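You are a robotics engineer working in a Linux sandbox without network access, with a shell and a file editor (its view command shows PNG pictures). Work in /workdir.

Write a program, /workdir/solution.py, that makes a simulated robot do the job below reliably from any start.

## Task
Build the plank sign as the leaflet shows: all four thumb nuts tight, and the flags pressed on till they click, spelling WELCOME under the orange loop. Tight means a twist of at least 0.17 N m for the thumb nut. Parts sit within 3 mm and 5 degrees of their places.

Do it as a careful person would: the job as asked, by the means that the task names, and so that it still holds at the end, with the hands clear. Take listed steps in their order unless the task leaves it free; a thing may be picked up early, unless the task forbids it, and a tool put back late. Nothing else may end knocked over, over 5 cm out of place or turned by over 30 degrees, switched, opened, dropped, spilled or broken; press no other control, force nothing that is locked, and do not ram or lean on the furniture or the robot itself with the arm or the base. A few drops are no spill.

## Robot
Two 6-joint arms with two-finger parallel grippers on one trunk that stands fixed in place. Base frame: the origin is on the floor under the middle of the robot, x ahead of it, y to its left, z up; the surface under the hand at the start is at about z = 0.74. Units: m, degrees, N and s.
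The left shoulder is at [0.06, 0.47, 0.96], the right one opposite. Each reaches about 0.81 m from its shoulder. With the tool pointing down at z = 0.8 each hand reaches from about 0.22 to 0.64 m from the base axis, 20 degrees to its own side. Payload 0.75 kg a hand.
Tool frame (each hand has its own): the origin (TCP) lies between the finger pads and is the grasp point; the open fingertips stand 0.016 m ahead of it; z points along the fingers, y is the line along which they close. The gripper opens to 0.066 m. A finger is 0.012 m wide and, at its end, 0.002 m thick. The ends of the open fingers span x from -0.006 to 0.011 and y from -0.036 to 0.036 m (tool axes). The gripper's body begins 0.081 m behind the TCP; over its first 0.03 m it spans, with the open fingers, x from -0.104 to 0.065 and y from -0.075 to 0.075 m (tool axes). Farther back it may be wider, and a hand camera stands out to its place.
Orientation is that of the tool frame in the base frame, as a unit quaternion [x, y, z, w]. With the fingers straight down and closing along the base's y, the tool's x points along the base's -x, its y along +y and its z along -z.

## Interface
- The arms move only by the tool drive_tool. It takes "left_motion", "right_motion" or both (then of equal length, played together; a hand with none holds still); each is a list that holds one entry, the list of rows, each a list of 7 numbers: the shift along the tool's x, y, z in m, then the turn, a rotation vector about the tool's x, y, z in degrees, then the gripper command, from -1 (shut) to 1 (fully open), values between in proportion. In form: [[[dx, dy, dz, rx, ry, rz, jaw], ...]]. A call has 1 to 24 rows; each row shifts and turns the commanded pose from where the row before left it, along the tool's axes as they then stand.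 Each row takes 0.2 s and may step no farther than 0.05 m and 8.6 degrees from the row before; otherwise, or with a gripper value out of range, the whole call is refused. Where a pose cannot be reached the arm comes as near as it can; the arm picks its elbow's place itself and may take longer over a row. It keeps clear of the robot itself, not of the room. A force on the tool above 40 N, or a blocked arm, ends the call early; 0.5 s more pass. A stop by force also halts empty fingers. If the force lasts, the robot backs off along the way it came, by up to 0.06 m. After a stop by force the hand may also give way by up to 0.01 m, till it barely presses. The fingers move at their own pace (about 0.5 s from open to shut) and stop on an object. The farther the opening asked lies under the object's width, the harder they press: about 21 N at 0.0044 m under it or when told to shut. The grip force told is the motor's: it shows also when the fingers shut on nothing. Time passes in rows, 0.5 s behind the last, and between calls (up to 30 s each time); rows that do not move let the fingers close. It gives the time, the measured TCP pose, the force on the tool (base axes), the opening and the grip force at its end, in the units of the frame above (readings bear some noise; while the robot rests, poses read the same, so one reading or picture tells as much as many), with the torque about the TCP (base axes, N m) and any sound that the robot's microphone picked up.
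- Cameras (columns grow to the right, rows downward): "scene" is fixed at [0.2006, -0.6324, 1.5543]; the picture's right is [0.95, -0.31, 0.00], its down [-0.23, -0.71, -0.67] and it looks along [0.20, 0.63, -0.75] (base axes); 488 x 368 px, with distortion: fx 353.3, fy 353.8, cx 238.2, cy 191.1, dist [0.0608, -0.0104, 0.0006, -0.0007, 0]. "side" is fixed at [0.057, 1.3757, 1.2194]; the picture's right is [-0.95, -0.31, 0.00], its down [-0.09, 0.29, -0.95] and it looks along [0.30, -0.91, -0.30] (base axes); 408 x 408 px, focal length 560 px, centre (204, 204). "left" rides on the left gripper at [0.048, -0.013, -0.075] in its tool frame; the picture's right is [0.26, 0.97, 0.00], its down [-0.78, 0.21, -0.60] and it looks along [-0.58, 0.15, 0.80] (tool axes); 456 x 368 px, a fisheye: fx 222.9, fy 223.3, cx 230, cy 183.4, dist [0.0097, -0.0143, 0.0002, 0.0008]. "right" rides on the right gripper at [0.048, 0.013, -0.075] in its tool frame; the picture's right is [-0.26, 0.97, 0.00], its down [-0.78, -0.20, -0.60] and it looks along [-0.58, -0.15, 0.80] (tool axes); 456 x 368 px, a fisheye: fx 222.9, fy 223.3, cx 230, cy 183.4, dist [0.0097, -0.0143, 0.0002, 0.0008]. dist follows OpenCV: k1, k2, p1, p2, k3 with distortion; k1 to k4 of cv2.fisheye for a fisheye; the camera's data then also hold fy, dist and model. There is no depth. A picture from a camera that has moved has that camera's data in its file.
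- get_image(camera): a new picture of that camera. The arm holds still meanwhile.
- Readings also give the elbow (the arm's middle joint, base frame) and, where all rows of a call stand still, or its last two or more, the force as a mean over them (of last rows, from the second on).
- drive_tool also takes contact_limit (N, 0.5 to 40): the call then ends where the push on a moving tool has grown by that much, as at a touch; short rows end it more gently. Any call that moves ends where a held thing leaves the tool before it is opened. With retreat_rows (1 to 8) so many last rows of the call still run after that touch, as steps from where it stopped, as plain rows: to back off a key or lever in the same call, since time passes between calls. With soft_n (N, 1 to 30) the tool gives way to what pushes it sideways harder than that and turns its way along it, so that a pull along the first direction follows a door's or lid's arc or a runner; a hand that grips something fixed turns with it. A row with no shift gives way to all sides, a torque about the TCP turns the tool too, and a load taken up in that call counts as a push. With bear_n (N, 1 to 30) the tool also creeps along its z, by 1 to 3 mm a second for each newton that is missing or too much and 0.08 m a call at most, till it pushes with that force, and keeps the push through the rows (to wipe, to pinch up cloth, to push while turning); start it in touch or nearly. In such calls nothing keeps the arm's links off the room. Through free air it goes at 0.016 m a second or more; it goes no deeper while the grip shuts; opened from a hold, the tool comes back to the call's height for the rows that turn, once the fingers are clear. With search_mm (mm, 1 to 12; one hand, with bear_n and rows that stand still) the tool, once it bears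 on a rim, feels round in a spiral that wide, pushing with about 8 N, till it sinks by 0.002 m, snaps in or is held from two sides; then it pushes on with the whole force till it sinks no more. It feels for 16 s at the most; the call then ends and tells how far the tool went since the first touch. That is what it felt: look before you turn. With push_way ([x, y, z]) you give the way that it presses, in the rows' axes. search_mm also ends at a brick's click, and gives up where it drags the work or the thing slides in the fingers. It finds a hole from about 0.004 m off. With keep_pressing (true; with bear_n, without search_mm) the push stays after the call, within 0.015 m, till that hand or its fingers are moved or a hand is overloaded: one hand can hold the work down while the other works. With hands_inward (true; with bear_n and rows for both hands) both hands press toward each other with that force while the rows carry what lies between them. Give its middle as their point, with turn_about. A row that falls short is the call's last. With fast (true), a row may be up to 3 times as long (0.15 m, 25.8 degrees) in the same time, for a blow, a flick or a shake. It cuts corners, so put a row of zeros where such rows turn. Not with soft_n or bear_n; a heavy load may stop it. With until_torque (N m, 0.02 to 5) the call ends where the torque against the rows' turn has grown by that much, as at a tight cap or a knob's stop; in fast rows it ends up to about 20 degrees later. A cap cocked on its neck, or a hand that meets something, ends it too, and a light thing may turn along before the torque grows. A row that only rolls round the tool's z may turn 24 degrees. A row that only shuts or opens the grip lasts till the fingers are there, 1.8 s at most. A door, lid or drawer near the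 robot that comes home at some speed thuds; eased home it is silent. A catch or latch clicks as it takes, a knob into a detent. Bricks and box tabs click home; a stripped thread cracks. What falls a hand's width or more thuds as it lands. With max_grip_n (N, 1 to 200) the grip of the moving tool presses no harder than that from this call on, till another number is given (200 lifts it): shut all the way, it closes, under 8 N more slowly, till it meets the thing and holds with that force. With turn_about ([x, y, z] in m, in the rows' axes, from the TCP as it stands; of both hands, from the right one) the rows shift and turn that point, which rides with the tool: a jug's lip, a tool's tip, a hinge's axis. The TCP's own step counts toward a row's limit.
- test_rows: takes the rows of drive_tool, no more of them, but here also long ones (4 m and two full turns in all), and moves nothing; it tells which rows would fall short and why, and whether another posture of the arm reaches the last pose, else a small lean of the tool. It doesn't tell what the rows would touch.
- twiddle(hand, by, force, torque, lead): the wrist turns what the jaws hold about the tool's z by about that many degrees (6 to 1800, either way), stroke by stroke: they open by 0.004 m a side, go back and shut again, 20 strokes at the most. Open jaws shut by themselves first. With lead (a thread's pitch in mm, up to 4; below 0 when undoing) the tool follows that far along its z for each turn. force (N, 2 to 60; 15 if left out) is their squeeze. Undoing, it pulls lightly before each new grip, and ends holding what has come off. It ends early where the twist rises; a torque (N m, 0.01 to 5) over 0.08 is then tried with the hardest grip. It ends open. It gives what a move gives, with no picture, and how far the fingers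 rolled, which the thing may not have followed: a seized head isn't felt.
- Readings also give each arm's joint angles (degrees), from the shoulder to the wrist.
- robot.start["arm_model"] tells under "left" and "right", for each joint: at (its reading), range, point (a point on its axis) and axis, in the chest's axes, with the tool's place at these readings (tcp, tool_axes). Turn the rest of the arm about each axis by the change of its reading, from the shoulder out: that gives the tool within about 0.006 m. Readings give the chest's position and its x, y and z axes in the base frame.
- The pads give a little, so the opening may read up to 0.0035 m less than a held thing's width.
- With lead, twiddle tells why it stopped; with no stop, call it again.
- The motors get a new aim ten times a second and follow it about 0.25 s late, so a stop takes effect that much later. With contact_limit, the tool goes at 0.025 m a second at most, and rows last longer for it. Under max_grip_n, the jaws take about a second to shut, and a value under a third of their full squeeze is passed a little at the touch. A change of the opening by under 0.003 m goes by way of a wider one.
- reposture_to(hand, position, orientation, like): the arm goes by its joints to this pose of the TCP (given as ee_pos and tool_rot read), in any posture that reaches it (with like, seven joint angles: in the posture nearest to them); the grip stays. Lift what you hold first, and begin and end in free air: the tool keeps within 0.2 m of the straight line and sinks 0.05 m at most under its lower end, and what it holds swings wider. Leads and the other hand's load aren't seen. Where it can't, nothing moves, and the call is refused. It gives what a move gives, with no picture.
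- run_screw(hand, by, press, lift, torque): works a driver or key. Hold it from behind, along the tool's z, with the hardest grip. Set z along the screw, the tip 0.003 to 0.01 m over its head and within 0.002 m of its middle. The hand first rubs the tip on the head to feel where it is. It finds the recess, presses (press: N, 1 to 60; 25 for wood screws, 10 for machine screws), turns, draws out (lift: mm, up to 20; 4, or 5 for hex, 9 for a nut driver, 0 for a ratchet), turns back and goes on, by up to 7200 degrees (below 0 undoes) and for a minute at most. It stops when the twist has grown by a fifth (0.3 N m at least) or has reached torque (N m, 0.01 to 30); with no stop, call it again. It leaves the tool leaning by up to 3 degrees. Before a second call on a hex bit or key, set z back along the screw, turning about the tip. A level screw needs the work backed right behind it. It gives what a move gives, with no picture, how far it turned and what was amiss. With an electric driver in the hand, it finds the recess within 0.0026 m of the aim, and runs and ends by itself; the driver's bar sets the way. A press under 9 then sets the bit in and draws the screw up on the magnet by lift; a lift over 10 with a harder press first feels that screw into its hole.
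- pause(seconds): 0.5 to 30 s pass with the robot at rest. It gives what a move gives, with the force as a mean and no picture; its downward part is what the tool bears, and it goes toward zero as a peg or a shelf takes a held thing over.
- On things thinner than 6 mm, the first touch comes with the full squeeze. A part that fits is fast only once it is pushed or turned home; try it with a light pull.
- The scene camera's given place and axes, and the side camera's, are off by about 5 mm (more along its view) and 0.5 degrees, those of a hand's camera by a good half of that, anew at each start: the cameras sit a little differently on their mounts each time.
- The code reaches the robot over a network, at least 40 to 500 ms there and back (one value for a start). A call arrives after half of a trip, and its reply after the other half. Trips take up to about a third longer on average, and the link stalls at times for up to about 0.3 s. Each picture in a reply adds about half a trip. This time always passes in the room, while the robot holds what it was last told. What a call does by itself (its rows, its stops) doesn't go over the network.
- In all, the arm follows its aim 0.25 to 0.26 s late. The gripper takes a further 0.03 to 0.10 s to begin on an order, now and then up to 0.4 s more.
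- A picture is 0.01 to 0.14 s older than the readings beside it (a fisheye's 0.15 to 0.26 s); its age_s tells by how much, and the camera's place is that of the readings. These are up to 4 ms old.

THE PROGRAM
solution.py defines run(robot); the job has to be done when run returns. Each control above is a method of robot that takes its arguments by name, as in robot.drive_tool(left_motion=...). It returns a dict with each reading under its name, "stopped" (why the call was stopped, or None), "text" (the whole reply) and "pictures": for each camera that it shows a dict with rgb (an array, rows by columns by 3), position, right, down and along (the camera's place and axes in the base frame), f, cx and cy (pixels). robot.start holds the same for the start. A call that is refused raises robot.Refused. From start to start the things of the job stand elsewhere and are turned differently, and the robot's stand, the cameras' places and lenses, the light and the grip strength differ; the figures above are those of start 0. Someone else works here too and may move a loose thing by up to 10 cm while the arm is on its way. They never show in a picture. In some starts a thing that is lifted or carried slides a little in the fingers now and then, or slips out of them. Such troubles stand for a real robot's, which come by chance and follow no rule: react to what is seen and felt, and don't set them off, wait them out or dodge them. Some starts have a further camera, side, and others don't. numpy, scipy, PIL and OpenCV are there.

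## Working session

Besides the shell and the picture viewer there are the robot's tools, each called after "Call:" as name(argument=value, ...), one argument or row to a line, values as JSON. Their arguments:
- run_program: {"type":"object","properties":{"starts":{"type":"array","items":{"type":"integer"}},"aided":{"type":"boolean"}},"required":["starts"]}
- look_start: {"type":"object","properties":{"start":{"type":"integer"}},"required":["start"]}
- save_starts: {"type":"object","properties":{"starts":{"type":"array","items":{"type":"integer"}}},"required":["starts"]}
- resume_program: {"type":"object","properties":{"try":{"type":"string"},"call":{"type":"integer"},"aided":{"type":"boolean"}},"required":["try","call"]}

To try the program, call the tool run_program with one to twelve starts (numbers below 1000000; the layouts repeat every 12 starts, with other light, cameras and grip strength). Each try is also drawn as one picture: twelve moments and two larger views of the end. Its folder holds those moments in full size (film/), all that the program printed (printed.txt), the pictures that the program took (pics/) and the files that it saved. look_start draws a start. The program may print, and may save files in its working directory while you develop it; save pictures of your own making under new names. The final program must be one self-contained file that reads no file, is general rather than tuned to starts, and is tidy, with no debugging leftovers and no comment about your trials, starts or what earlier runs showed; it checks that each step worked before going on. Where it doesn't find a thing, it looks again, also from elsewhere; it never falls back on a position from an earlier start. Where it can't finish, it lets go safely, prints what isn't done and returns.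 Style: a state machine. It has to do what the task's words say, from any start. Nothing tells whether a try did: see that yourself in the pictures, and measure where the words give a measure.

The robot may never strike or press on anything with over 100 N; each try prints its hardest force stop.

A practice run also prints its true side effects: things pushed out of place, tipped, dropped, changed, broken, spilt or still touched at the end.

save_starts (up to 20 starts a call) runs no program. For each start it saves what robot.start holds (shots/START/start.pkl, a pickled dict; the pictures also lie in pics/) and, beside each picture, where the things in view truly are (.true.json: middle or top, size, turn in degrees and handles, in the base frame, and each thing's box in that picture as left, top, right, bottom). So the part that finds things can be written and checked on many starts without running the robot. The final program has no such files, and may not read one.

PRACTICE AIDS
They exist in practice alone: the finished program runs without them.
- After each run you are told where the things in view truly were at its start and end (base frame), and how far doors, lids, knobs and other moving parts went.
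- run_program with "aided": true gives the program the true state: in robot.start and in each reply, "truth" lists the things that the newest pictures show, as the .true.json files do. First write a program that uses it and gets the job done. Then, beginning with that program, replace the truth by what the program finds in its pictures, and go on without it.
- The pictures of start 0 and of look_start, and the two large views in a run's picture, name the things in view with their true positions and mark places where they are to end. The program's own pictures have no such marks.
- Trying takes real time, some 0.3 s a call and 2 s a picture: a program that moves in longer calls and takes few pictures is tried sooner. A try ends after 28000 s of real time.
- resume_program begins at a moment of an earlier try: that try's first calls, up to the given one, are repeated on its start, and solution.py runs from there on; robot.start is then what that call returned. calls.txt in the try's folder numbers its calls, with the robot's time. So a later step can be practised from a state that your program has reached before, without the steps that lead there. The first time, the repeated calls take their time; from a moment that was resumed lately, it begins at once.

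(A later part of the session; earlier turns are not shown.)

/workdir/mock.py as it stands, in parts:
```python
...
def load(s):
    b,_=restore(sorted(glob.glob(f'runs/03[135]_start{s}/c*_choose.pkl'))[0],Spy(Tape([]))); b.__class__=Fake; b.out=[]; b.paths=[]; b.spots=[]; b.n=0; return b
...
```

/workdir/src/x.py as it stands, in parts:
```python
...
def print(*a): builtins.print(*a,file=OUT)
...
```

Call:
run_program(
  starts=[68,69,70,71,72,73,74,75,76,77],
  aided=false,
)

```text
start 68: the program ran to its end; ended at 2798 s after 1527 calls; force stops 0; side effects: none; picture: runs/038_start68/film.png
truly, at the start (base frame, m): sign backing board middle [0.484, 0.006, 0.758], turned -170.0 degrees; purple plank middle [0.429, 0.3, 0.76], turned -1.0 degrees; black plank middle [0.438, 0.368, 0.764], turned -1.0 degrees; green plank middle [0.427, 0.232, 0.76], turned -1.0 degrees; end strap middle [0.356, 0.432, 0.758], turned -91.0 degrees; end strap middle [0.516, 0.429, 0.758], turned -91.0 degrees; thumb nut middle [0.508, -0.256, 0.75], turned 45.0 degrees; thumb nut middle [0.544, -0.393, 0.75], turned 179.0 degrees; thumb nut middle [0.324, -0.232, 0.75], turned 150.0 degrees; thumb nut middle [0.477, -0.159, 0.746], turned 128.0 degrees; orange letter flag middle [0.356, -0.51, 0.746], turned -76.0 degrees; cream letter flag middle [0.441, -0.444, 0.746], turned 134.0 degrees; purple letter flag middle [0.699, -0.271, 0.746], turned -173.0 degrees; green letter flag middle [0.287, -0.468, 0.746], turned -146.0 degrees; yellow letter flag middle [0.279, -0.13, 0.746], turned -159.0 degrees; pink letter flag middle [0.383, -0.261, 0.75], turned 142.0 degrees
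truly, at the end (base frame, m): sign backing board middle [0.356, 0.002, 0.758], turned -89.0 degrees; purple plank middle [0.378, 0.002, 0.758], turned 91.0 degrees; black plank middle [0.336, -0.007, 0.762], turned -89.0 degrees; green plank middle [0.295, 0.001, 0.758], turned 91.0 degrees; end strap middle [0.339, -0.141, 0.764], turned 91.0 degrees; end strap middle [0.334, 0.145, 0.764], turned -89.0 degrees; thumb nut middle [0.376, 0.145, 0.773], turned 49.0 degrees; thumb nut middle [0.38, -0.141, 0.773], turned 156.0 degrees; thumb nut middle [0.296, -0.142, 0.773], turned 30.0 degrees; thumb nut middle [0.292, 0.144, 0.773], turned 170.0 degrees; orange letter flag middle [0.332, 0.109, 0.768], turned -90.0 degrees; cream letter flag middle [0.334, -0.107, 0.768], turned -89.0 degrees; purple letter flag middle [0.333, 0.037, 0.768], turned -90.0 degrees; green letter flag middle [0.333, 0.001, 0.768], turned -89.0 degrees; yellow letter flag middle [0.334, -0.035, 0.768], turned -89.0 degrees; pink letter flag middle [0.334, -0.071, 0.768], turned -89.0 degrees
done: purple plank
done: black plank
done: green plank
done: strap
done: strap
done: nut
done: nut
done: nut
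done: nut
done: W
done: E
done: L
done: C
done: O
done: M
done: E
the sign is built

start 69: the program ran to its end; ended at 3345 s after 1462 calls; force stops 0; side effects: none; picture: runs/038_start69/film.png
truly, at the start (base frame, m): sign backing board middle [0.481, 0.09, 0.758], turned -85.0 degrees; purple plank middle [0.439, 0.405, 0.76], turned -8.0 degrees; black plank middle [0.457, 0.471, 0.764], turned -8.0 degrees; green plank middle [0.429, 0.338, 0.76], turned -8.0 degrees; end strap middle [0.383, 0.545, 0.758], turned -98.0 degrees; end strap middle [0.542, 0.522, 0.758], turned -98.0 degrees; thumb nut middle [0.335, -0.019, 0.746], turned 32.0 degrees; thumb nut middle [0.279, -0.39, 0.746], turned -70.0 degrees; thumb nut middle [0.609, -0.054, 0.746], turned 170.0 degrees; thumb nut middle [0.405, -0.294, 0.75], turned 127.0 degrees; orange letter flag middle [0.572, -0.268, 0.75], turned -3.0 degrees; cream letter flag middle [0.443, -0.205, 0.75], turned 131.0 degrees; purple letter flag middle [0.613, 0.092, 0.746], turned 20.0 degrees; green letter flag middle [0.412, -0.368, 0.746], turned 8.0 degrees; yellow letter flag middle [0.538, -0.206, 0.75], turned -14.0 degrees; pink letter flag middle [0.269, -0.162, 0.746], turned 46.0 degrees
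truly, at the end (base frame, m): sign backing board middle [0.371, 0.1, 0.758], turned -93.0 degrees; purple plank middle [0.392, 0.098, 0.758], turned 87.0 degrees; black plank middle [0.349, 0.093, 0.762], turned -93.0 degrees; green plank middle [0.309, 0.104, 0.758], turned 87.0 degrees; end strap middle [0.343, -0.042, 0.764], turned 87.0 degrees; end strap middle [0.358, 0.244, 0.764], turned -93.0 degrees; thumb nut middle [0.316, 0.246, 0.773], turned 116.0 degrees; thumb nut middle [0.301, -0.04, 0.773], turned 180.0 degrees; thumb nut middle [0.385, -0.044, 0.773], turned 89.0 degrees; thumb nut middle [0.4, 0.242, 0.773], turned 133.0 degrees; orange letter flag middle [0.352, 0.209, 0.768], turned -94.0 degrees; cream letter flag middle [0.341, -0.007, 0.768], turned -92.0 degrees; purple letter flag middle [0.349, 0.137, 0.768], turned -94.0 degrees; green letter flag middle [0.347, 0.101, 0.768], turned -93.0 degrees; yellow letter flag middle [0.345, 0.065, 0.768], turned -92.0 degrees; pink letter flag middle [0.343, 0.029, 0.768], turned -93.0 degrees
done: purple plank
done: black plank
done: green plank
done: strap
done: strap
done: nut
done: nut
done: nut
done: nut
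done: W
done: E
done: L
done: C
done: O
done: M
done: E
the sign is built

start 70: the program ran to its end; ended at 3134 s after 1464 calls; force stops 0; side effects: none; picture: runs/038_start70/film.png
truly, at the start (base frame, m): sign backing board middle [0.481, 0.034, 0.758], turned -87.0 degrees; purple plank middle [0.47, 0.327, 0.76], turned 4.0 degrees; black plank middle [0.473, 0.395, 0.764], turned 4.0 degrees; green plank middle [0.475, 0.259, 0.76], turned 4.0 degrees; end strap middle [0.385, 0.45, 0.758], turned -86.0 degrees; end strap middle [0.544, 0.463, 0.758], turned -86.0 degrees; thumb nut middle [0.285, 0.081, 0.746], turned 135.0 degrees; thumb nut middle [0.275, -0.153, 0.746], turned -79.0 degrees; thumb nut middle [0.393, -0.322, 0.75], turned -35.0 degrees; thumb nut middle [0.452, -0.32, 0.75], turned -29.0 degrees; orange letter flag middle [0.624, -0.155, 0.746], turned 23.0 degrees; cream letter flag middle [0.645, -0.255, 0.746], turned -25.0 degrees; purple letter flag middle [0.63, -0.086, 0.746], turned 141.0 degrees; green letter flag middle [0.298, -0.475, 0.746], turned 8.0 degrees; yellow letter flag middle [0.346, 0.009, 0.746], turned -12.0 degrees; pink letter flag middle [0.339, -0.167, 0.746], turned -90.0 degrees
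truly, at the end (base frame, m): sign backing board middle [0.346, 0.029, 0.758], turned -92.0 degrees; purple plank middle [0.367, 0.028, 0.758], turned 88.0 degrees; black plank middle [0.325, 0.02, 0.762], turned -92.0 degrees; green plank middle [0.284, 0.032, 0.758], turned 88.0 degrees; end strap middle [0.319, -0.113, 0.764], turned 88.0 degrees; end strap middle [0.331, 0.173, 0.764], turned -92.0 degrees; thumb nut middle [0.289, 0.174, 0.773], turned -113.0 degrees; thumb nut middle [0.373, 0.171, 0.773], turned -64.0 degrees; thumb nut middle [0.278, -0.112, 0.773], turned 134.0 degrees; thumb nut middle [0.362, -0.115, 0.773], turned -93.0 degrees; orange letter flag middle [0.327, 0.137, 0.768], turned -93.0 degrees; cream letter flag middle [0.318, -0.079, 0.768], turned -92.0 degrees; purple letter flag middle [0.324, 0.065, 0.768], turned -93.0 degrees; green letter flag middle [0.322, 0.029, 0.768], turned -93.0 degrees; yellow letter flag middle [0.321, -0.007, 0.768], turned -92.0 degrees; pink letter flag middle [0.319, -0.043, 0.768], turned -92.0 degrees
done: purple plank
done: black plank
done: green plank
done: strap
done: strap
done: nut
done: nut
done: nut
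done: nut
done: W
done: E
done: L
done: C
done: O
done: M
done: E
the sign is built

start 71: the program ran to its end; ended at 2920 s after 1585 calls; force stops 0; side effects: none; picture: runs/038_start71/film.png
truly, at the start (base frame, m): sign backing board middle [0.489, 0.045, 0.758], turned 1.0 degrees; purple plank middle [0.449, 0.268, 0.76], turned 9.0 degrees; black plank middle [0.447, 0.337, 0.764], turned 9.0 degrees; green plank middle [0.459, 0.201, 0.76], turned 9.0 degrees; end strap middle [0.355, 0.385, 0.758], turned -81.0 degrees; end strap middle [0.513, 0.41, 0.758], turned -81.0 degrees; thumb nut middle [0.267, -0.393, 0.746], turned 24.0 degrees; thumb nut middle [0.257, -0.228, 0.746], turned 110.0 degrees; thumb nut middle [0.57, -0.21, 0.75], turned 57.0 degrees; thumb nut middle [0.612, -0.157, 0.746], turned 137.0 degrees; orange letter flag middle [0.546, -0.469, 0.746], turned 45.0 degrees; cream letter flag middle [0.53, -0.316, 0.75], turned 56.0 degrees; purple letter flag middle [0.509, -0.124, 0.746], turned 24.0 degrees; green letter flag middle [0.338, -0.087, 0.746], turned -31.0 degrees; yellow letter flag middle [0.334, -0.451, 0.746], turned 66.0 degrees; pink letter flag middle [0.374, -0.324, 0.75], turned -176.0 degrees
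truly, at the end (base frame, m): sign backing board middle [0.331, -0.032, 0.758], turned 90.0 degrees; purple plank middle [0.31, -0.033, 0.758], turned 90.0 degrees; black plank middle [0.351, -0.023, 0.762], turned 90.0 degrees; green plank middle [0.393, -0.031, 0.758], turned 90.0 degrees; end strap middle [0.35, 0.112, 0.764], turned -90.0 degrees; end strap middle [0.351, -0.174, 0.764], turned 90.0 degrees; thumb nut middle [0.308, 0.111, 0.773], turned 128.0 degrees; thumb nut middle [0.394, -0.175, 0.773], turned -14.0 degrees; thumb nut middle [0.392, 0.111, 0.773], turned 136.0 degrees; thumb nut middle [0.31, -0.175, 0.773], turned -15.0 degrees; orange letter flag middle [0.355, -0.139, 0.768], turned 91.0 degrees; cream letter flag middle [0.354, 0.077, 0.768], turned 91.0 degrees; purple letter flag middle [0.354, -0.067, 0.768], turned 90.0 degrees; green letter flag middle [0.354, -0.031, 0.768], turned 90.0 degrees; yellow letter flag middle [0.354, 0.005, 0.768], turned 90.0 degrees; pink letter flag middle [0.354, 0.041, 0.768], turned 90.0 degrees
fetch: the C is not where it was
drag: the left hand fell short
done: purple plank
done: black plank
done: green plank
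done: strap
done: strap
done: nut
done: nut
done: nut
present: stopped in row 8 (left hand): the held thing left the tool; the commanded pose is now the measured one
done: nut
done: W
done: E
done: L
done: C
done: O
done: M
done: E
the sign is built

start 72: the program ran to its end; ended at 2691 s after 1410 calls; force stops 0; side effects: none; picture: runs/038_start72/film.png
truly, at the start (base frame, m): sign backing board middle [0.471, 0.174, 0.758], turned -89.0 degrees; purple plank middle [0.447, 0.467, 0.76], turned 0.0 degrees; black plank middle [0.455, 0.535, 0.764], turned 0.0 degrees; green plank middle [0.447, 0.399, 0.76], turned 0.0 degrees; end strap middle [0.372, 0.597, 0.758], turned -90.0 degrees; end strap middle [0.532, 0.597, 0.758], turned -90.0 degrees; thumb nut middle [0.384, -0.134, 0.75], turned -50.0 degrees; thumb nut middle [0.418, -0.025, 0.746], turned -91.0 degrees; thumb nut middle [0.402, -0.219, 0.75], turned -142.0 degrees; thumb nut middle [0.318, -0.167, 0.75], turned -176.0 degrees; orange letter flag middle [0.339, 0.089, 0.746], turned 107.0 degrees; cream letter flag middle [0.626, 0.09, 0.746], turned -93.0 degrees; purple letter flag middle [0.423, -0.368, 0.746], turned -102.0 degrees; green letter flag middle [0.537, -0.315, 0.746], turned 79.0 degrees; yellow letter flag middle [0.288, -0.353, 0.746], turned -90.0 degrees; pink letter flag middle [0.487, -0.101, 0.75], turned 134.0 degrees
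truly, at the end (base frame, m): sign backing board middle [0.35, 0.145, 0.758], turned -88.0 degrees; purple plank middle [0.371, 0.145, 0.758], turned 92.0 degrees; black plank middle [0.329, 0.137, 0.762], turned -88.0 degrees; green plank middle [0.288, 0.144, 0.758], turned 92.0 degrees; end strap middle [0.334, 0.002, 0.764], turned -87.0 degrees; end strap middle [0.325, 0.288, 0.764], turned -88.0 degrees; thumb nut middle [0.283, 0.286, 0.773], turned -2.0 degrees; thumb nut middle [0.367, 0.289, 0.773], turned -69.0 degrees; thumb nut middle [0.292, 0.001, 0.773], turned 52.0 degrees; thumb nut middle [0.376, 0.003, 0.773], turned 93.0 degrees; orange letter flag middle [0.323, 0.253, 0.768], turned -89.0 degrees; cream letter flag middle [0.329, 0.037, 0.768], turned -88.0 degrees; purple letter flag middle [0.325, 0.181, 0.768], turned -89.0 degrees; green letter flag middle [0.326, 0.145, 0.768], turned -89.0 degrees; yellow letter flag middle [0.327, 0.109, 0.768], turned -88.0 degrees; pink letter flag middle [0.328, 0.073, 0.768], turned -88.0 degrees
done: purple plank
done: black plank
done: green plank
done: strap
done: strap
done: nut
done: nut
done: nut
done: nut
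done: W
done: E
done: L
done: C
done: O
done: M
done: E
the sign is built

start 73: the program ran to its end; ended at 3812 s after 1802 calls; force stops 0; side effects: none; picture: runs/038_start73/film.png
truly, at the start (base frame, m): sign backing board middle [0.481, 0.014, 0.758], turned -89.0 degrees; purple plank middle [0.454, 0.287, 0.76], turned 0.0 degrees; black plank middle [0.463, 0.355, 0.764], turned 0.0 degrees; green plank middle [0.454, 0.219, 0.76], turned 0.0 degrees; end strap middle [0.379, 0.417, 0.758], turned -90.0 degrees; end strap middle [0.539, 0.416, 0.758], turned -90.0 degrees; thumb nut middle [0.645, -0.102, 0.746], turned -152.0 degrees; thumb nut middle [0.296, 0.044, 0.746], turned 8.0 degrees; thumb nut middle [0.349, -0.314, 0.75], turned -152.0 degrees; thumb nut middle [0.413, -0.313, 0.75], turned -58.0 degrees; orange letter flag middle [0.555, -0.402, 0.75], turned -13.0 degrees; cream letter flag middle [0.486, -0.41, 0.75], turned -64.0 degrees; purple letter flag middle [0.504, -0.326, 0.75], turned -139.0 degrees; green letter flag middle [0.327, -0.238, 0.75], turned 144.0 degrees; yellow letter flag middle [0.613, -0.159, 0.746], turned -121.0 degrees; pink letter flag middle [0.309, -0.048, 0.746], turned 111.0 degrees
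truly, at the end (base frame, m): sign backing board middle [0.353, -0.008, 0.758], turned -93.0 degrees; purple plank middle [0.375, -0.009, 0.758], turned 87.0 degrees; black plank middle [0.332, -0.016, 0.762], turned -93.0 degrees; green plank middle [0.291, -0.004, 0.758], turned 87.0 degrees; end strap middle [0.326, -0.15, 0.764], turned -92.0 degrees; end strap middle [0.339, 0.136, 0.764], turned -93.0 degrees; thumb nut middle [0.368, -0.152, 0.773], turned 130.0 degrees; thumb nut middle [0.297, 0.138, 0.773], turned 26.0 degrees; thumb nut middle [0.381, 0.134, 0.773], turned -149.0 degrees; thumb nut middle [0.284, -0.148, 0.773], turned 117.0 degrees; orange letter flag middle [0.335, 0.101, 0.768], turned -93.0 degrees; cream letter flag middle [0.333, 0.065, 0.768], turned -92.0 degrees; purple letter flag middle [0.331, 0.029, 0.768], turned -92.0 degrees; green letter flag middle [0.329, -0.007, 0.768], turned -93.0 degrees; yellow letter flag middle [0.328, -0.043, 0.768], turned -93.0 degrees; pink letter flag middle [0.326, -0.079, 0.768], turned -93.0 degrees
done: purple plank
done: black plank
done: green plank
done: strap
done: strap
thread: the nut does not go on
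done: nut
done: nut
done: nut
done: nut
done: W
done: E
done: L
done: C
done: O
done: M
done: E
the sign is built

start 74: the program ran to its end; ended at 2957 s after 1663 calls; force stops 0; side effects: none; picture: runs/038_start74/film.png
truly, at the start (base frame, m): sign backing board middle [0.454, 0.047, 0.758], turned -8.0 degrees; purple plank middle [0.464, 0.273, 0.76], turned -1.0 degrees; black plank middle [0.461, 0.528, 0.748], turned 168.0 degrees; green plank middle [0.463, 0.205, 0.76], turned -1.0 degrees; end strap middle [0.392, 0.405, 0.758], turned -91.0 degrees; end strap middle [0.552, 0.401, 0.758], turned -91.0 degrees; thumb nut middle [0.609, -0.158, 0.746], turned -37.0 degrees; thumb nut middle [0.406, -0.362, 0.75], turned 155.0 degrees; thumb nut middle [0.258, -0.055, 0.746], turned 18.0 degrees; thumb nut middle [0.317, -0.239, 0.75], turned 63.0 degrees; orange letter flag middle [0.331, -0.358, 0.75], turned -138.0 degrees; cream letter flag middle [0.464, -0.226, 0.75], turned -48.0 degrees; purple letter flag middle [0.519, -0.31, 0.75], turned -128.0 degrees; green letter flag middle [0.549, -0.388, 0.75], turned 50.0 degrees; yellow letter flag middle [0.28, -0.134, 0.746], turned -169.0 degrees; pink letter flag middle [0.396, -0.463, 0.746], turned -93.0 degrees
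truly, at the end (base frame, m): sign backing board middle [0.294, 0.003, 0.758], turned 85.0 degrees; purple plank middle [0.274, 0.004, 0.758], turned 85.0 degrees; black plank middle [0.315, 0.01, 0.762], turned 85.0 degrees; green plank middle [0.356, -0.002, 0.758], turned 85.0 degrees; end strap middle [0.327, 0.144, 0.764], turned -95.0 degrees; end strap middle [0.302, -0.141, 0.764], turned 85.0 degrees; thumb nut middle [0.285, 0.147, 0.773], turned 26.0 degrees; thumb nut middle [0.261, -0.138, 0.773], turned 26.0 degrees; thumb nut middle [0.344, -0.145, 0.773], turned -101.0 degrees; thumb nut middle [0.369, 0.14, 0.773], turned -147.0 degrees; orange letter flag middle [0.308, -0.107, 0.768], turned 85.0 degrees; cream letter flag middle [0.326, 0.108, 0.768], turned 83.0 degrees; purple letter flag middle [0.314, -0.035, 0.768], turned 85.0 degrees; green letter flag middle [0.317, 0.001, 0.768], turned 86.0 degrees; yellow letter flag middle [0.32, 0.037, 0.768], turned 86.0 degrees; pink letter flag middle [0.323, 0.073, 0.768], turned 86.0 degrees
present: stopped in row 15 (left hand): the held thing left the tool; the commanded pose is now the measured one
done: purple plank
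done: black plank
done: green plank
done: strap
done: strap
done: nut
done: nut
done: nut
done: nut
done: W
done: E
done: L
done: C
done: O
done: M
done: E
the sign is built

start 75: the program ran to its end; ended at 4772 s after 2234 calls; force stops 1, the hardest at 41 N; side effects: none; picture: runs/038_start75/film.png
truly, at the start (base frame, m): sign backing board middle [0.495, 0.099, 0.758], turned -93.0 degrees; purple plank middle [0.438, 0.389, 0.76], turned -3.0 degrees; black plank middle [0.455, 0.589, 0.748], turned 0.0 degrees; green plank middle [0.435, 0.321, 0.76], turned -3.0 degrees; end strap middle [0.368, 0.522, 0.758], turned -93.0 degrees; end strap middle [0.528, 0.515, 0.758], turned -93.0 degrees; thumb nut middle [0.539, -0.344, 0.746], turned 10.0 degrees; thumb nut middle [0.37, -0.033, 0.746], turned -125.0 degrees; thumb nut middle [0.493, -0.25, 0.75], turned -90.0 degrees; thumb nut middle [0.355, 0.124, 0.746], turned -136.0 degrees; orange letter flag middle [0.264, -0.167, 0.746], turned 161.0 degrees; cream letter flag middle [0.312, -0.428, 0.746], turned -24.0 degrees; purple letter flag middle [0.635, -0.262, 0.746], turned 85.0 degrees; green letter flag middle [0.416, -0.402, 0.746], turned -129.0 degrees; yellow letter flag middle [0.377, -0.299, 0.75], turned 30.0 degrees; pink letter flag middle [0.339, 0.039, 0.746], turned 122.0 degrees
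truly, at the end (base frame, m): sign backing board middle [0.376, 0.143, 0.758], turned -81.0 degrees; purple plank middle [0.398, 0.146, 0.758], turned 99.0 degrees; black plank middle [0.357, 0.131, 0.762], turned -81.0 degrees; green plank middle [0.315, 0.134, 0.758], turned 99.0 degrees; end strap middle [0.378, -0.001, 0.764], turned 100.0 degrees; end strap middle [0.333, 0.281, 0.764], turned -81.0 degrees; thumb nut middle [0.539, -0.344, 0.746], turned 10.0 degrees; thumb nut middle [0.291, 0.274, 0.773], turned -123.0 degrees; thumb nut middle [0.435, 0.24, 0.746], turned -64.0 degrees; thumb nut middle [0.374, 0.288, 0.773], turned -131.0 degrees; orange letter flag middle [0.264, -0.167, 0.746], turned 161.0 degrees; cream letter flag middle [0.312, -0.428, 0.746], turned -24.0 degrees; purple letter flag middle [0.641, -0.263, 0.746], turned 89.0 degrees; green letter flag middle [0.416, -0.402, 0.746], turned -129.0 degrees; yellow letter flag middle [0.383, -0.3, 0.75], turned 30.0 degrees; pink letter flag middle [0.349, -0.145, 0.75], turned 131.0 degrees
fetch: the nut is not where it was
done: purple plank
done: black plank
done: green plank
done: strap
done: strap
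done: nut
run_down: the fingers missed the nut
fetch: the nut is not where it was
survey: not all parts are to be seen
fetch: the nut is not where it was
fetch: the nut is not where it was
fetch: the nut is not where it was
thread: stopped in row 22 (left hand): the force on the tool passed its limit at 41 N (the readings are from after the stop); the commanded pose is now the measured one
survey: not all parts are to be seen
tighten: stopped in row 3 (left hand): the held thing left the tool; the commanded pose is now the measured one
tighten: stopped in row 3 (left hand): the held thing left the tool; the commanded pose is now the measured one
tighten: stopped in row 3 (left hand): the held thing left the tool; the commanded pose is now the measured one
tighten: stopped in row 3 (left hand): the held thing left the tool; the commanded pose is now the measured one
tighten: stopped in row 3 (left hand): the held thing left the tool; the commanded pose is now the measured one
tighten: stopped in row 3 (left hand): the held thing left the tool; the commanded pose is now the measured one
tighten: stopped in row 3 (left hand): the held thing left the tool; the commanded pose is now the measured one
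tighten: stopped in row 3 (left hand): the held thing left the tool; the commanded pose is now the measured one
tighten: stopped in row 3 (left hand): the held thing left the tool; the commanded pose is now the measured one
tighten: stopped in row 3 (left hand): the held thing left the tool; the commanded pose is now the measured one
tighten: stopped in row 3 (left hand): the held thing left the tool; the commanded pose is now the measured one
not done: nut, nut, nut, W, E, L, C, O, M, E

start 76: the program ran to its end; ended at 3168 s after 1625 calls; force stops 0; side effects: none; picture: runs/038_start76/film.png
truly, at the start (base frame, m): sign backing board middle [0.545, 0.061, 0.758], turned -101.0 degrees; purple plank middle [0.497, 0.353, 0.76], turned 2.0 degrees; black plank middle [0.499, 0.566, 0.751], turned -166.0 degrees; green plank middle [0.499, 0.285, 0.76], turned 2.0 degrees; end strap middle [0.419, 0.481, 0.758], turned -88.0 degrees; end strap middle [0.579, 0.485, 0.758], turned -88.0 degrees; thumb nut middle [0.352, -0.419, 0.746], turned 176.0 degrees; thumb nut middle [0.635, -0.209, 0.75], turned -5.0 degrees; thumb nut middle [0.326, -0.361, 0.746], turned 51.0 degrees; thumb nut middle [0.368, -0.003, 0.746], turned 154.0 degrees; orange letter flag middle [0.58, -0.26, 0.75], turned -98.0 degrees; cream letter flag middle [0.467, -0.233, 0.75], turned -151.0 degrees; purple letter flag middle [0.617, -0.329, 0.75], turned 151.0 degrees; green letter flag middle [0.324, -0.093, 0.746], turned 130.0 degrees; yellow letter flag middle [0.378, -0.251, 0.75], turned 126.0 degrees; pink letter flag middle [0.49, -0.338, 0.75], turned -52.0 degrees
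truly, at the end (base frame, m): sign backing board middle [0.378, 0.012, 0.758], turned -94.0 degrees; purple plank middle [0.399, 0.011, 0.758], turned 86.0 degrees; black plank middle [0.357, 0.005, 0.762], turned -94.0 degrees; green plank middle [0.316, 0.018, 0.758], turned 86.0 degrees; end strap middle [0.348, -0.129, 0.764], turned -94.0 degrees; end strap middle [0.368, 0.156, 0.764], turned -94.0 degrees; thumb nut middle [0.326, 0.16, 0.773], turned 14.0 degrees; thumb nut middle [0.389, -0.132, 0.773], turned -79.0 degrees; thumb nut middle [0.305, -0.126, 0.773], turned -78.0 degrees; thumb nut middle [0.41, 0.153, 0.773], turned 161.0 degrees; orange letter flag middle [0.363, 0.121, 0.768], turned -95.0 degrees; cream letter flag middle [0.36, 0.085, 0.768], turned -94.0 degrees; purple letter flag middle [0.358, 0.049, 0.768], turned -94.0 degrees; green letter flag middle [0.355, 0.013, 0.768], turned -94.0 degrees; yellow letter flag middle [0.352, -0.023, 0.768], turned -94.0 degrees; pink letter flag middle [0.349, -0.058, 0.768], turned -94.0 degrees
done: purple plank
done: black plank
done: green plank
done: strap
done: strap
done: nut
done: nut
done: nut
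done: nut
fetch: the W is not where it was
done: W
done: E
done: L
done: C
done: O
done: M
done: E
the sign is built

start 77: the program ran to its end; ended at 2699 s after 1349 calls; force stops 0; side effects: none; picture: runs/038_start77/film.png
truly, at the start (base frame, m): sign backing board middle [0.481, 0.051, 0.758], turned 43.0 degrees; purple plank middle [0.473, 0.361, 0.76], turned 5.0 degrees; black plank middle [0.475, 0.43, 0.764], turned 5.0 degrees; green plank middle [0.479, 0.293, 0.76], turned 5.0 degrees; end strap middle [0.386, 0.483, 0.758], turned -85.0 degrees; end strap middle [0.545, 0.499, 0.758], turned -85.0 degrees; thumb nut middle [0.375, -0.347, 0.75], turned -66.0 degrees; thumb nut middle [0.556, -0.319, 0.75], turned -139.0 degrees; thumb nut middle [0.317, -0.22, 0.75], turned -58.0 degrees; thumb nut middle [0.397, -0.184, 0.75], turned 9.0 degrees; orange letter flag middle [0.446, -0.464, 0.746], turned -48.0 degrees; cream letter flag middle [0.45, -0.341, 0.75], turned -168.0 degrees; purple letter flag middle [0.468, -0.185, 0.75], turned 10.0 degrees; green letter flag middle [0.264, -0.157, 0.746], turned -154.0 degrees; yellow letter flag middle [0.483, -0.277, 0.75], turned -93.0 degrees; pink letter flag middle [0.304, -0.395, 0.746], turned -104.0 degrees
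truly, at the end (base frame, m): sign backing board middle [0.351, 0.045, 0.758], turned 90.0 degrees; purple plank middle [0.33, 0.044, 0.758], turned 90.0 degrees; black plank middle [0.371, 0.054, 0.762], turned 90.0 degrees; green plank middle [0.413, 0.046, 0.758], turned 91.0 degrees; end strap middle [0.369, 0.189, 0.764], turned -89.0 degrees; end strap middle [0.372, -0.097, 0.764], turned 91.0 degrees; thumb nut middle [0.328, 0.188, 0.773], turned 30.0 degrees; thumb nut middle [0.33, -0.098, 0.773], turned 118.0 degrees; thumb nut middle [0.412, 0.189, 0.773], turned 34.0 degrees; thumb nut middle [0.414, -0.097, 0.773], turned -101.0 degrees; orange letter flag middle [0.375, -0.062, 0.768], turned 90.0 degrees; cream letter flag middle [0.374, -0.026, 0.768], turned 90.0 degrees; purple letter flag middle [0.374, 0.01, 0.768], turned 90.0 degrees; green letter flag middle [0.374, 0.046, 0.768], turned 91.0 degrees; yellow letter flag middle [0.374, 0.082, 0.768], turned 90.0 degrees; pink letter flag middle [0.373, 0.118, 0.768], turned 90.0 degrees
done: purple plank
done: black plank
done: green plank
done: strap
done: strap
done: nut
done: nut
done: nut
done: nut
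done: W
done: E
done: L
done: C
done: O
done: M
done: E
the sign is built
```

```bash
cd /workdir; ls runs/038_start75 runs/038_start75/film; head -3 runs/038_start75/calls.txt; grep -v "drive_tool$\|get_image$" runs/038_start75/calls.txt | head -60; ls runs/038_start75/pics | wc -l;  ls runs/038_start75/pics | tail -4
```

```text
runs/038_start75:
calls.txt
film
film.png
pics
printed.txt
solution.py

runs/038_start75/film:
00_0s.png
01_77s.png
02_183s.png
03_408s.png
04_800s.png
05_1099s.png
06_1502s.png
07_1943s.png
08_2719s.png
09_3738s.png
10_4147s.png
11_4772s.png
1 2.9 s drive_tool
2 4.0 s reposture_to
3 5.0 s reposture_to
2 4.0 s reposture_to
3 5.0 s reposture_to
946 2203.1 s reposture_to
948 2206.2 s reposture_to
1246 2826.0 s reposture_to
1249 2832.5 s reposture_to
1329 2993.8 s reposture_to
1332 3000.8 s reposture_to
1420 3179.1 s reposture_to
1423 3185.9 s reposture_to
1560 3435.6 s reposture_to
1563 3442.4 s reposture_to
1696 3687.3 s reposture_to
1699 3694.0 s reposture_to
1784 3873.1 s reposture_to
1787 3879.8 s reposture_to
1871 4045.5 s reposture_to
1874 4052.5 s reposture_to
1960 4221.6 s reposture_to
1963 4228.3 s reposture_to
2052 4408.4 s reposture_to
2055 4415.3 s reposture_to
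2143 4587.6 s reposture_to
2146 4594.5 s reposture_to
2231 4765.0 s reposture_to
2234 4772.0 s reposture_to
1182
988_left.json
988_left.png
994_left.json
994_left.png
```

View /workdir/runs/038_start75/film.png

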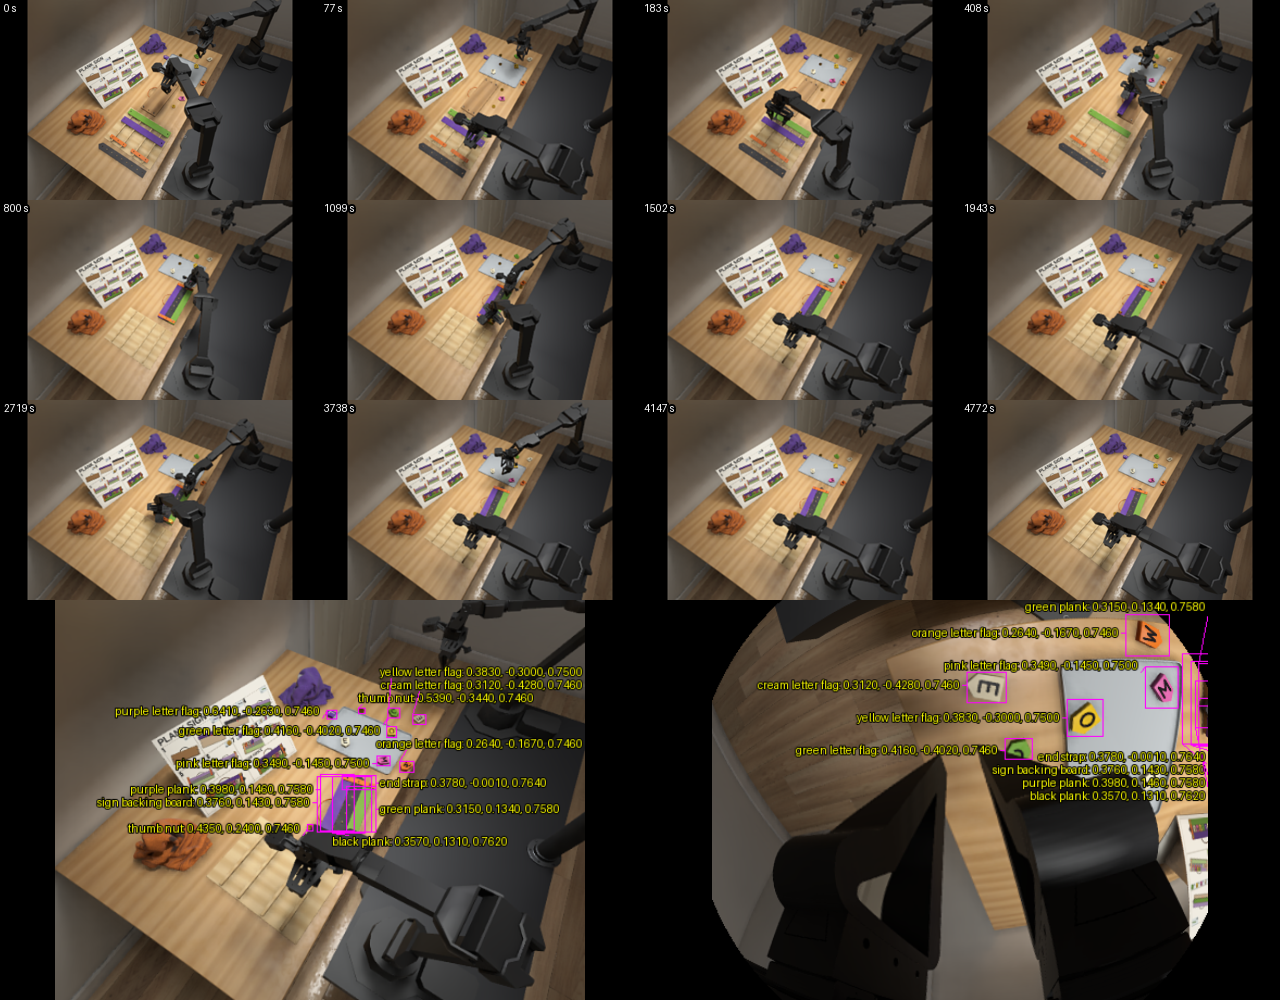

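```bash
cd /workdir; cat > w45.py <<'E'
# list a clean run's pictures with call numbers, times and tool places
import sys,glob,json,numpy as np,re
run=sys.argv[1]; a,b=int(sys.argv[2]),int(sys.argv[3])
calls=[l.split() for l in open(f'runs/{run}/calls.txt')]; imgs=[c for c in calls if c[3]=='get_image']
pics=sorted([p for p in glob.glob(f'runs/{run}/pics/*.png') if not p.split('/')[-1].startswith('000')],key=lambda p:int(p.split('/')[-1].split('_')[0]))
print(len(imgs),len(pics)); out=[]
for c,p in zip(imgs,pics):
    if a<=int(c[0])<=b:
        j=json.load(open(p[:-3]+'json')); P=np.array(j['position']); out.append(f"{c[0]}:{p.split('/')[-1][:-4]}@{P[0]*1000:.0f},{P[1]*1000:.0f},{P[2]*1000:.0f}")
print(' '.join(out))
E
python3 w45.py 038_start75 380 960; cat mont.py
```

```text
587 587
381:427_left@323,190,895 383:429_left@326,187,876 387:433_left@324,186,873 391:437_left@324,186,875 399:445_left@326,188,874 412:460_left@325,188,864 414:462_left@326,189,864 424:472_left@363,230,864 434:482_left@362,230,863 443:492_left@362,229,863 453:502_left@362,230,862 464:513_left@363,230,863 498:548_left@364,229,861 531:582_left@360,226,861 550:601_left@278,200,861 564:616_left@329,191,907 567:619_right@446,-276,883 569:621_right@456,-278,850 577:629_left@272,24,902 579:631_left@270,24,874 589:642_right@267,4,899 597:650_left@373,200,896 599:652_left@374,198,882 602:655_left@374,198,878 611:665_left@373,198,872 613:667_left@373,198,872 624:678_left@284,64,1006 626:680_left@337,99,977 628:682_left@408,194,1005 630:684_left@387,181,1008 632:686_left@423,360,987 634:688_left@422,600,985 636:690_left@396,601,1007 638:692_left@287,597,1007 640:694_left@412,421,1005 642:696_left@287,330,1007 645:700_right@280,-38,1003 647:702_right@314,-53,975 649:704_right@396,-143,1002 651:706_right@384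,-156,1009 653:708_right@410,-158,974 655:710_right@409,-377,975 657:712_right@406,-395,1003 659:714_right@283,-396,1004 661:716_right@390,-317,1003 663:718_right@283,-215,1005 666:721_left@380,244,916 671:727_left@285,40,1007 673:729_left@338,76,975 675:731_left@408,168,1006 677:733_left@386,158,1008 679:735_left@422,337,986 681:737_left@422,576,986 683:739_left@396,576,1006 685:741_left@288,574,1004 687:743_left@411,398,1006 689:745_left@287,306,1007 692:748_right@279,-59,1004 694:750_right@312,-76,976 696:752_right@393,-167,1001 698:754_right@384,-179,1008 700:756_right@410,-181,974 702:758_right@411,-399,977 704:760_right@406,-419,1002 706:762_right@284,-417,1006 708:764_right@389,-340,1004 710:766_right@283,-238,1006 715:772_left@307,32,1009 717:774_left@360,71,977 719:776_left@432,163,1005 721:778_left@409,151,1008 723:780_left@447,330,987 725:782_left@444,570,988 727:784_left@418,571,1008 729:786_left@309,567,1004 731:788_left@433,390,1006 733:790_left@309,300,1008 736:793_right@302,-67,1004 738:795_right@335,-82,976 740:797_right@417,-174,1001 742:799_right@407,-187,1007 744:801_right@432,-189,974 746:803_right@431,-407,975 748:805_right@429,-426,1001 750:807_right@305,-426,1006 752:809_right@412,-348,1003 754:811_right@306,-246,1006 757:815_left@368,253,906 762:820_left@321,50,1008 764:822_left@373,88,977 766:824_left@445,182,1005 768:826_left@423,170,1008 770:828_left@460,348,986 772:830_left@458,588,986 774:832_left@433,589,1007 776:834_left@323,588,1005 778:836_left@448,410,1004 780:838_left@324,318,1006 783:841_right@317,-46,1007 785:843_right@350,-64,976 787:845_right@430,-154,1000 789:847_right@420,-168,1008 791:849_right@446,-169,975 793:851_right@446,-388,976 795:853_right@442,-406,1001 797:855_right@321,-407,1005 799:857_right@425,-328,1004 801:859_right@319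,-227,1005 804:863_left@423,180,907 809:868_left@309,70,1007 811:870_left@360,106,977 813:872_left@430,200,1006 815:874_left@409,189,1008 817:876_left@446,368,986 819:878_left@444,606,988 821:880_left@419,607,1007 823:882_left@307,605,1004 825:884_left@434,430,1004 827:886_left@308,337,1007 830:889_right@302,-28,1003 832:891_right@337,-44,977 834:893_right@418,-136,1001 836:895_right@406,-149,1008 838:897_right@433,-152,975 840:899_right@433,-368,976 842:901_right@428,-387,1002 844:903_right@305,-387,1004 846:905_right@411,-310,1004 848:907_right@306,-208,1005 852:912_left@460,243,905 858:918_left@285,64,1008 860:920_left@338,102,977 862:922_left@409,192,1004 864:924_left@387,181,1008 866:926_left@423,360,986 868:928_left@422,601,986 870:930_left@395,600,1007 872:932_left@288,599,1007 874:934_left@411,424,1004 876:936_left@287,330,1007 879:939_right@280,-34,1007 881:941_right@314,-50,976 883:943_right@398,-141,1001 885:945_right@383,-156,1008 887:947_right@409,-158,974 889:949_right@409,-377,977 891:951_right@406,-395,1002 893:953_right@283,-396,1003 895:955_right@389,-316,1004 897:957_right@283,-214,1005 899:960_right@246,-173,880 901:962_right@246,-173,847 909:970_left@218,-2,882 911:972_left@219,-7,853 916:977_right@265,1,897 925:986_left@373,199,896 927:988_left@373,198,878 933:994_left@374,198,877 956:1018_left@284,39,1009 958:1020_left@337,76,977 960:1022_left@409,172,1005
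import sys, cv2, numpy as np
def mont(paths, out, cols=3, scale=1.0):
    ims=[cv2.imread(p) if isinstance(p,str) else p for p in paths]
    ims=[cv2.resize(i,None,fx=scale,fy=scale,interpolation=cv2.INTER_CUBIC) for i in ims]
    h=max(i.shape[0] for i in ims); w=max(i.shape[1] for i in ims)
    rows=(len(ims)+cols-1)//cols
    M=np.zeros((rows*h,cols*w,3),np.uint8)
    for k,i in enumerate(ims):
        M[k//cols*h:k//cols*h+i.shape[0],k%cols*w:k%cols*w+i.shape[1]]=i
    cv2.imwrite(out,M)
if __name__=='__main__':
    mont(sys.argv[4:],sys.argv[1],int(sys.argv[2]),float(sys.argv[3]))
```

```bash
cd /workdir/runs/038_start75/pics; python3 /workdir/mont.py /tmp/a.png 4 1.0 631_left.png 650_left.png 652_left.png 655_left.png 665_left.png 667_left.png 684_left.png 721_left.png 815_left.png 863_left.png 912_left.png 994_left.png; sed -n '597,622p' ../calls.txt | tr '\n' ';'
```

```text
597 1310.8 s get_image;598 1314.3 s drive_tool;599 1314.7 s get_image;600 1316.9 s drive_tool;601 1318.1 s drive_tool;602 1318.5 s get_image;603 1324.8 s drive_tool;604 1330.5 s drive_tool;605 1336.2 s drive_tool;606 1341.8 s drive_tool;607 1347.5 s drive_tool;608 1353.2 s drive_tool;609 1358.8 s drive_tool;610 1360.8 s drive_tool;611 1361.1 s get_image;612 1363.7 s drive_tool;613 1364.0 s get_image;614 1366.1 s drive_tool;615 1368.2 s drive_tool;616 1369.4 s drive_tool;617 1370.8 s drive_tool;618 1372.5 s drive_tool;619 1378.2 s drive_tool;620 1379.4 s drive_tool;621 1381.5 s drive_tool;622 1386.0 s drive_tool;
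```

View /tmp/a.png

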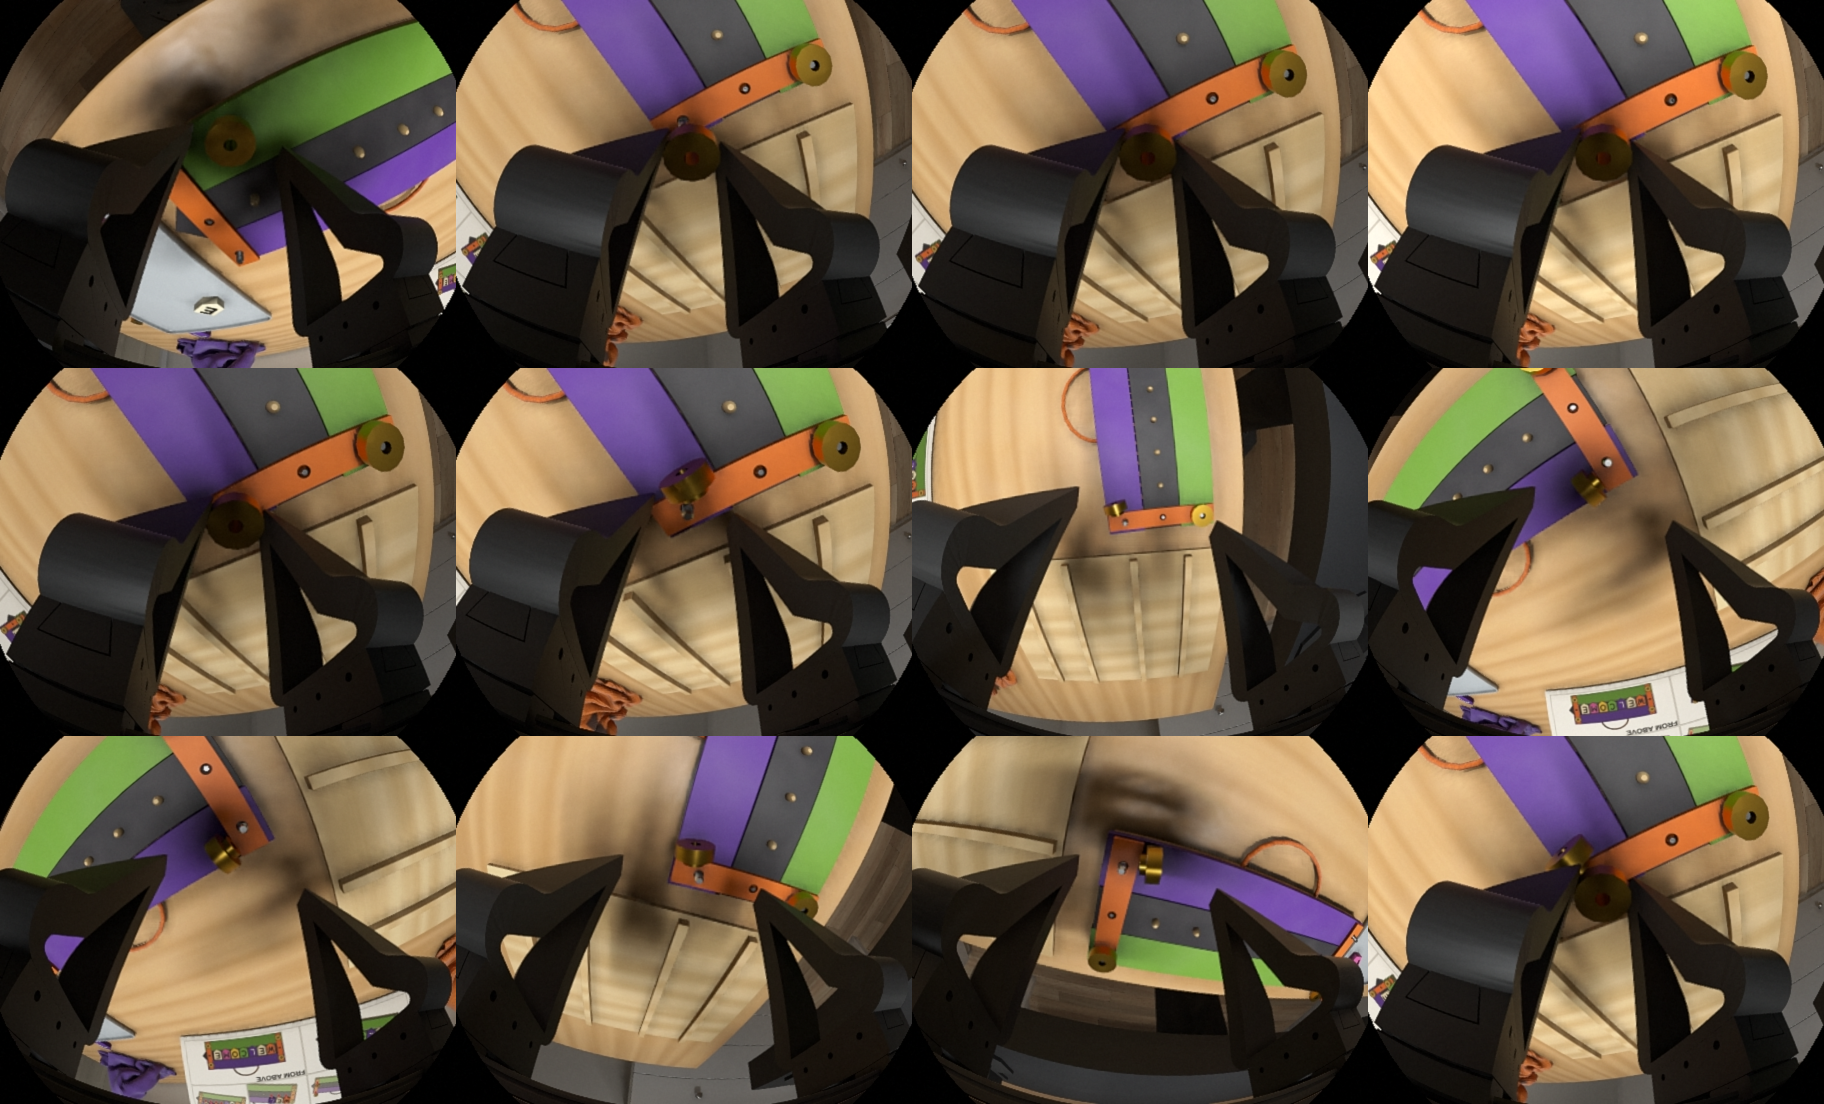

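```bash
cd /workdir; python3 w45.py 038_start75 996 1340 | tr ' ' '\n' | awk -F, '$3<950' | tr '\n' ' '; python3 w45.py 038_start75 2140 2240 | tr ' ' '\n' | awk -F, '$3<950' | tr '\n' ' '; sed -n '2188,2234p' runs/038_start75/calls.txt | awk '{printf "%s:%s:%s ",$1,$2,substr($4,1,1)}'
```

```text
587 587 1042:1105_left@218,-4,880 1045:1108_left@220,-4,852 1052:1116_right@268,5,900 1060:1124_left@353,231,896 1062:1126_left@352,230,880 1066:1130_left@351,229,875 1083:1147_left@351,232,864 1085:1149_left@351,232,864 1095:1160_left@453,246,864 1107:1172_left@453,246,865 1117:1182_left@454,248,865 1128:1193_left@453,246,864 1137:1202_left@452,246,862 1167:1232_left@455,248,862 1195:1261_left@426,292,862 1216:1282_left@404,193,864 1229:1295_left@429,202,863 1293:1360_left@352,235,908 1295:1362_left@352,235,876 1299:1366_right@269,7,901 1309:1376_left@351,234,862 1315:1382_left@426,204,861 587 587 2190:2266_left@358,236,908 2193:2269_left@358,239,875 2199:2275_right@277,32,898 2211:2287_left@360,237,863 2217:2293_left@408,243,863 2188:4692.1:d 2189:4696.0:d 2190:4696.4:g 2191:4698.6:d 2192:4699.8:d 2193:4700.2:g 2194:4702.4:d 2195:4703.6:d 2196:4704.9:d 2197:4706.1:d 2198:4711.0:d 2199:4711.4:g 2200:4714.2:d 2201:4715.4:d 2202:4717.3:d 2203:4719.2:d 2204:4721.0:d 2205:4722.9:d 2206:4724.8:d 2207:4726.6:d 2208:4728.4:d 2209:4730.3:d 2210:4731.5:d 2211:4731.9:g 2212:4734.5:d 2213:4735.7:d 2214:4737.2:d 2215:4738.6:d 2216:4740.5:d 2217:4740.9:g 2218:4742.5:d 2219:4743.8:d 2220:4745.4:d 2221:4746.6:d 2222:4748.1:d 2223:4749.5:d 2224:4751.0:d 2225:4752.5:d 2226:4753.9:d 2227:4755.3:d 2228:4757.2:d 2229:4758.4:d 2230:4763.9:d 2231:4765.0:r 2232:4766.2:d 2233:4770.9:d 2234:4772.0:r 
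```

```bash
cd /workdir/runs/038_start75/pics; python3 /workdir/mont.py /tmp/a.png 4 1.0 1130_left.png 1149_left.png 1232_left.png 1261_left.png 1282_left.png 1295_left.png 1360_left.png 1376_left.png 1382_left.png 2269_left.png 2287_left.png 2293_left.png; sed -n '1195,1250p' ../calls.txt | awk '{printf "%s:%s:%s ",$1,$2,substr($4,1,1)}'
```

```text
1195:2749.8:g 1196:2751.8:d 1197:2755.4:d 1198:2756.6:d 1199:2757.9:d 1200:2759.1:d 1201:2760.5:d 1202:2762.0:d 1203:2763.4:d 1204:2764.9:d 1205:2766.3:d 1206:2767.7:d 1207:2769.2:d 1208:2770.6:d 1209:2772.1:d 1210:2773.5:d 1211:2774.9:d 1212:2776.4:d 1213:2777.8:d 1214:2779.3:d 1215:2781.3:d 1216:2781.6:g 1217:2783.3:d 1218:2784.5:d 1219:2785.7:d 1220:2787.6:d 1221:2788.8:d 1222:2790.1:d 1223:2791.4:d 1224:2792.7:d 1225:2793.9:d 1226:2795.3:d 1227:2796.8:d 1228:2798.0:d 1229:2798.4:g 1230:2799.9:d 1231:2801.2:d 1232:2802.8:d 1233:2804.0:d 1234:2805.5:d 1235:2806.9:d 1236:2808.3:d 1237:2809.8:d 1238:2811.2:d 1239:2812.6:d 1240:2814.0:d 1241:2815.5:d 1242:2816.9:d 1243:2818.6:d 1244:2819.9:d 1245:2824.9:d 1246:2826.0:r 1247:2827.0:d 1248:2831.4:d 1249:2832.5:r 1250:2835.8:d 
```

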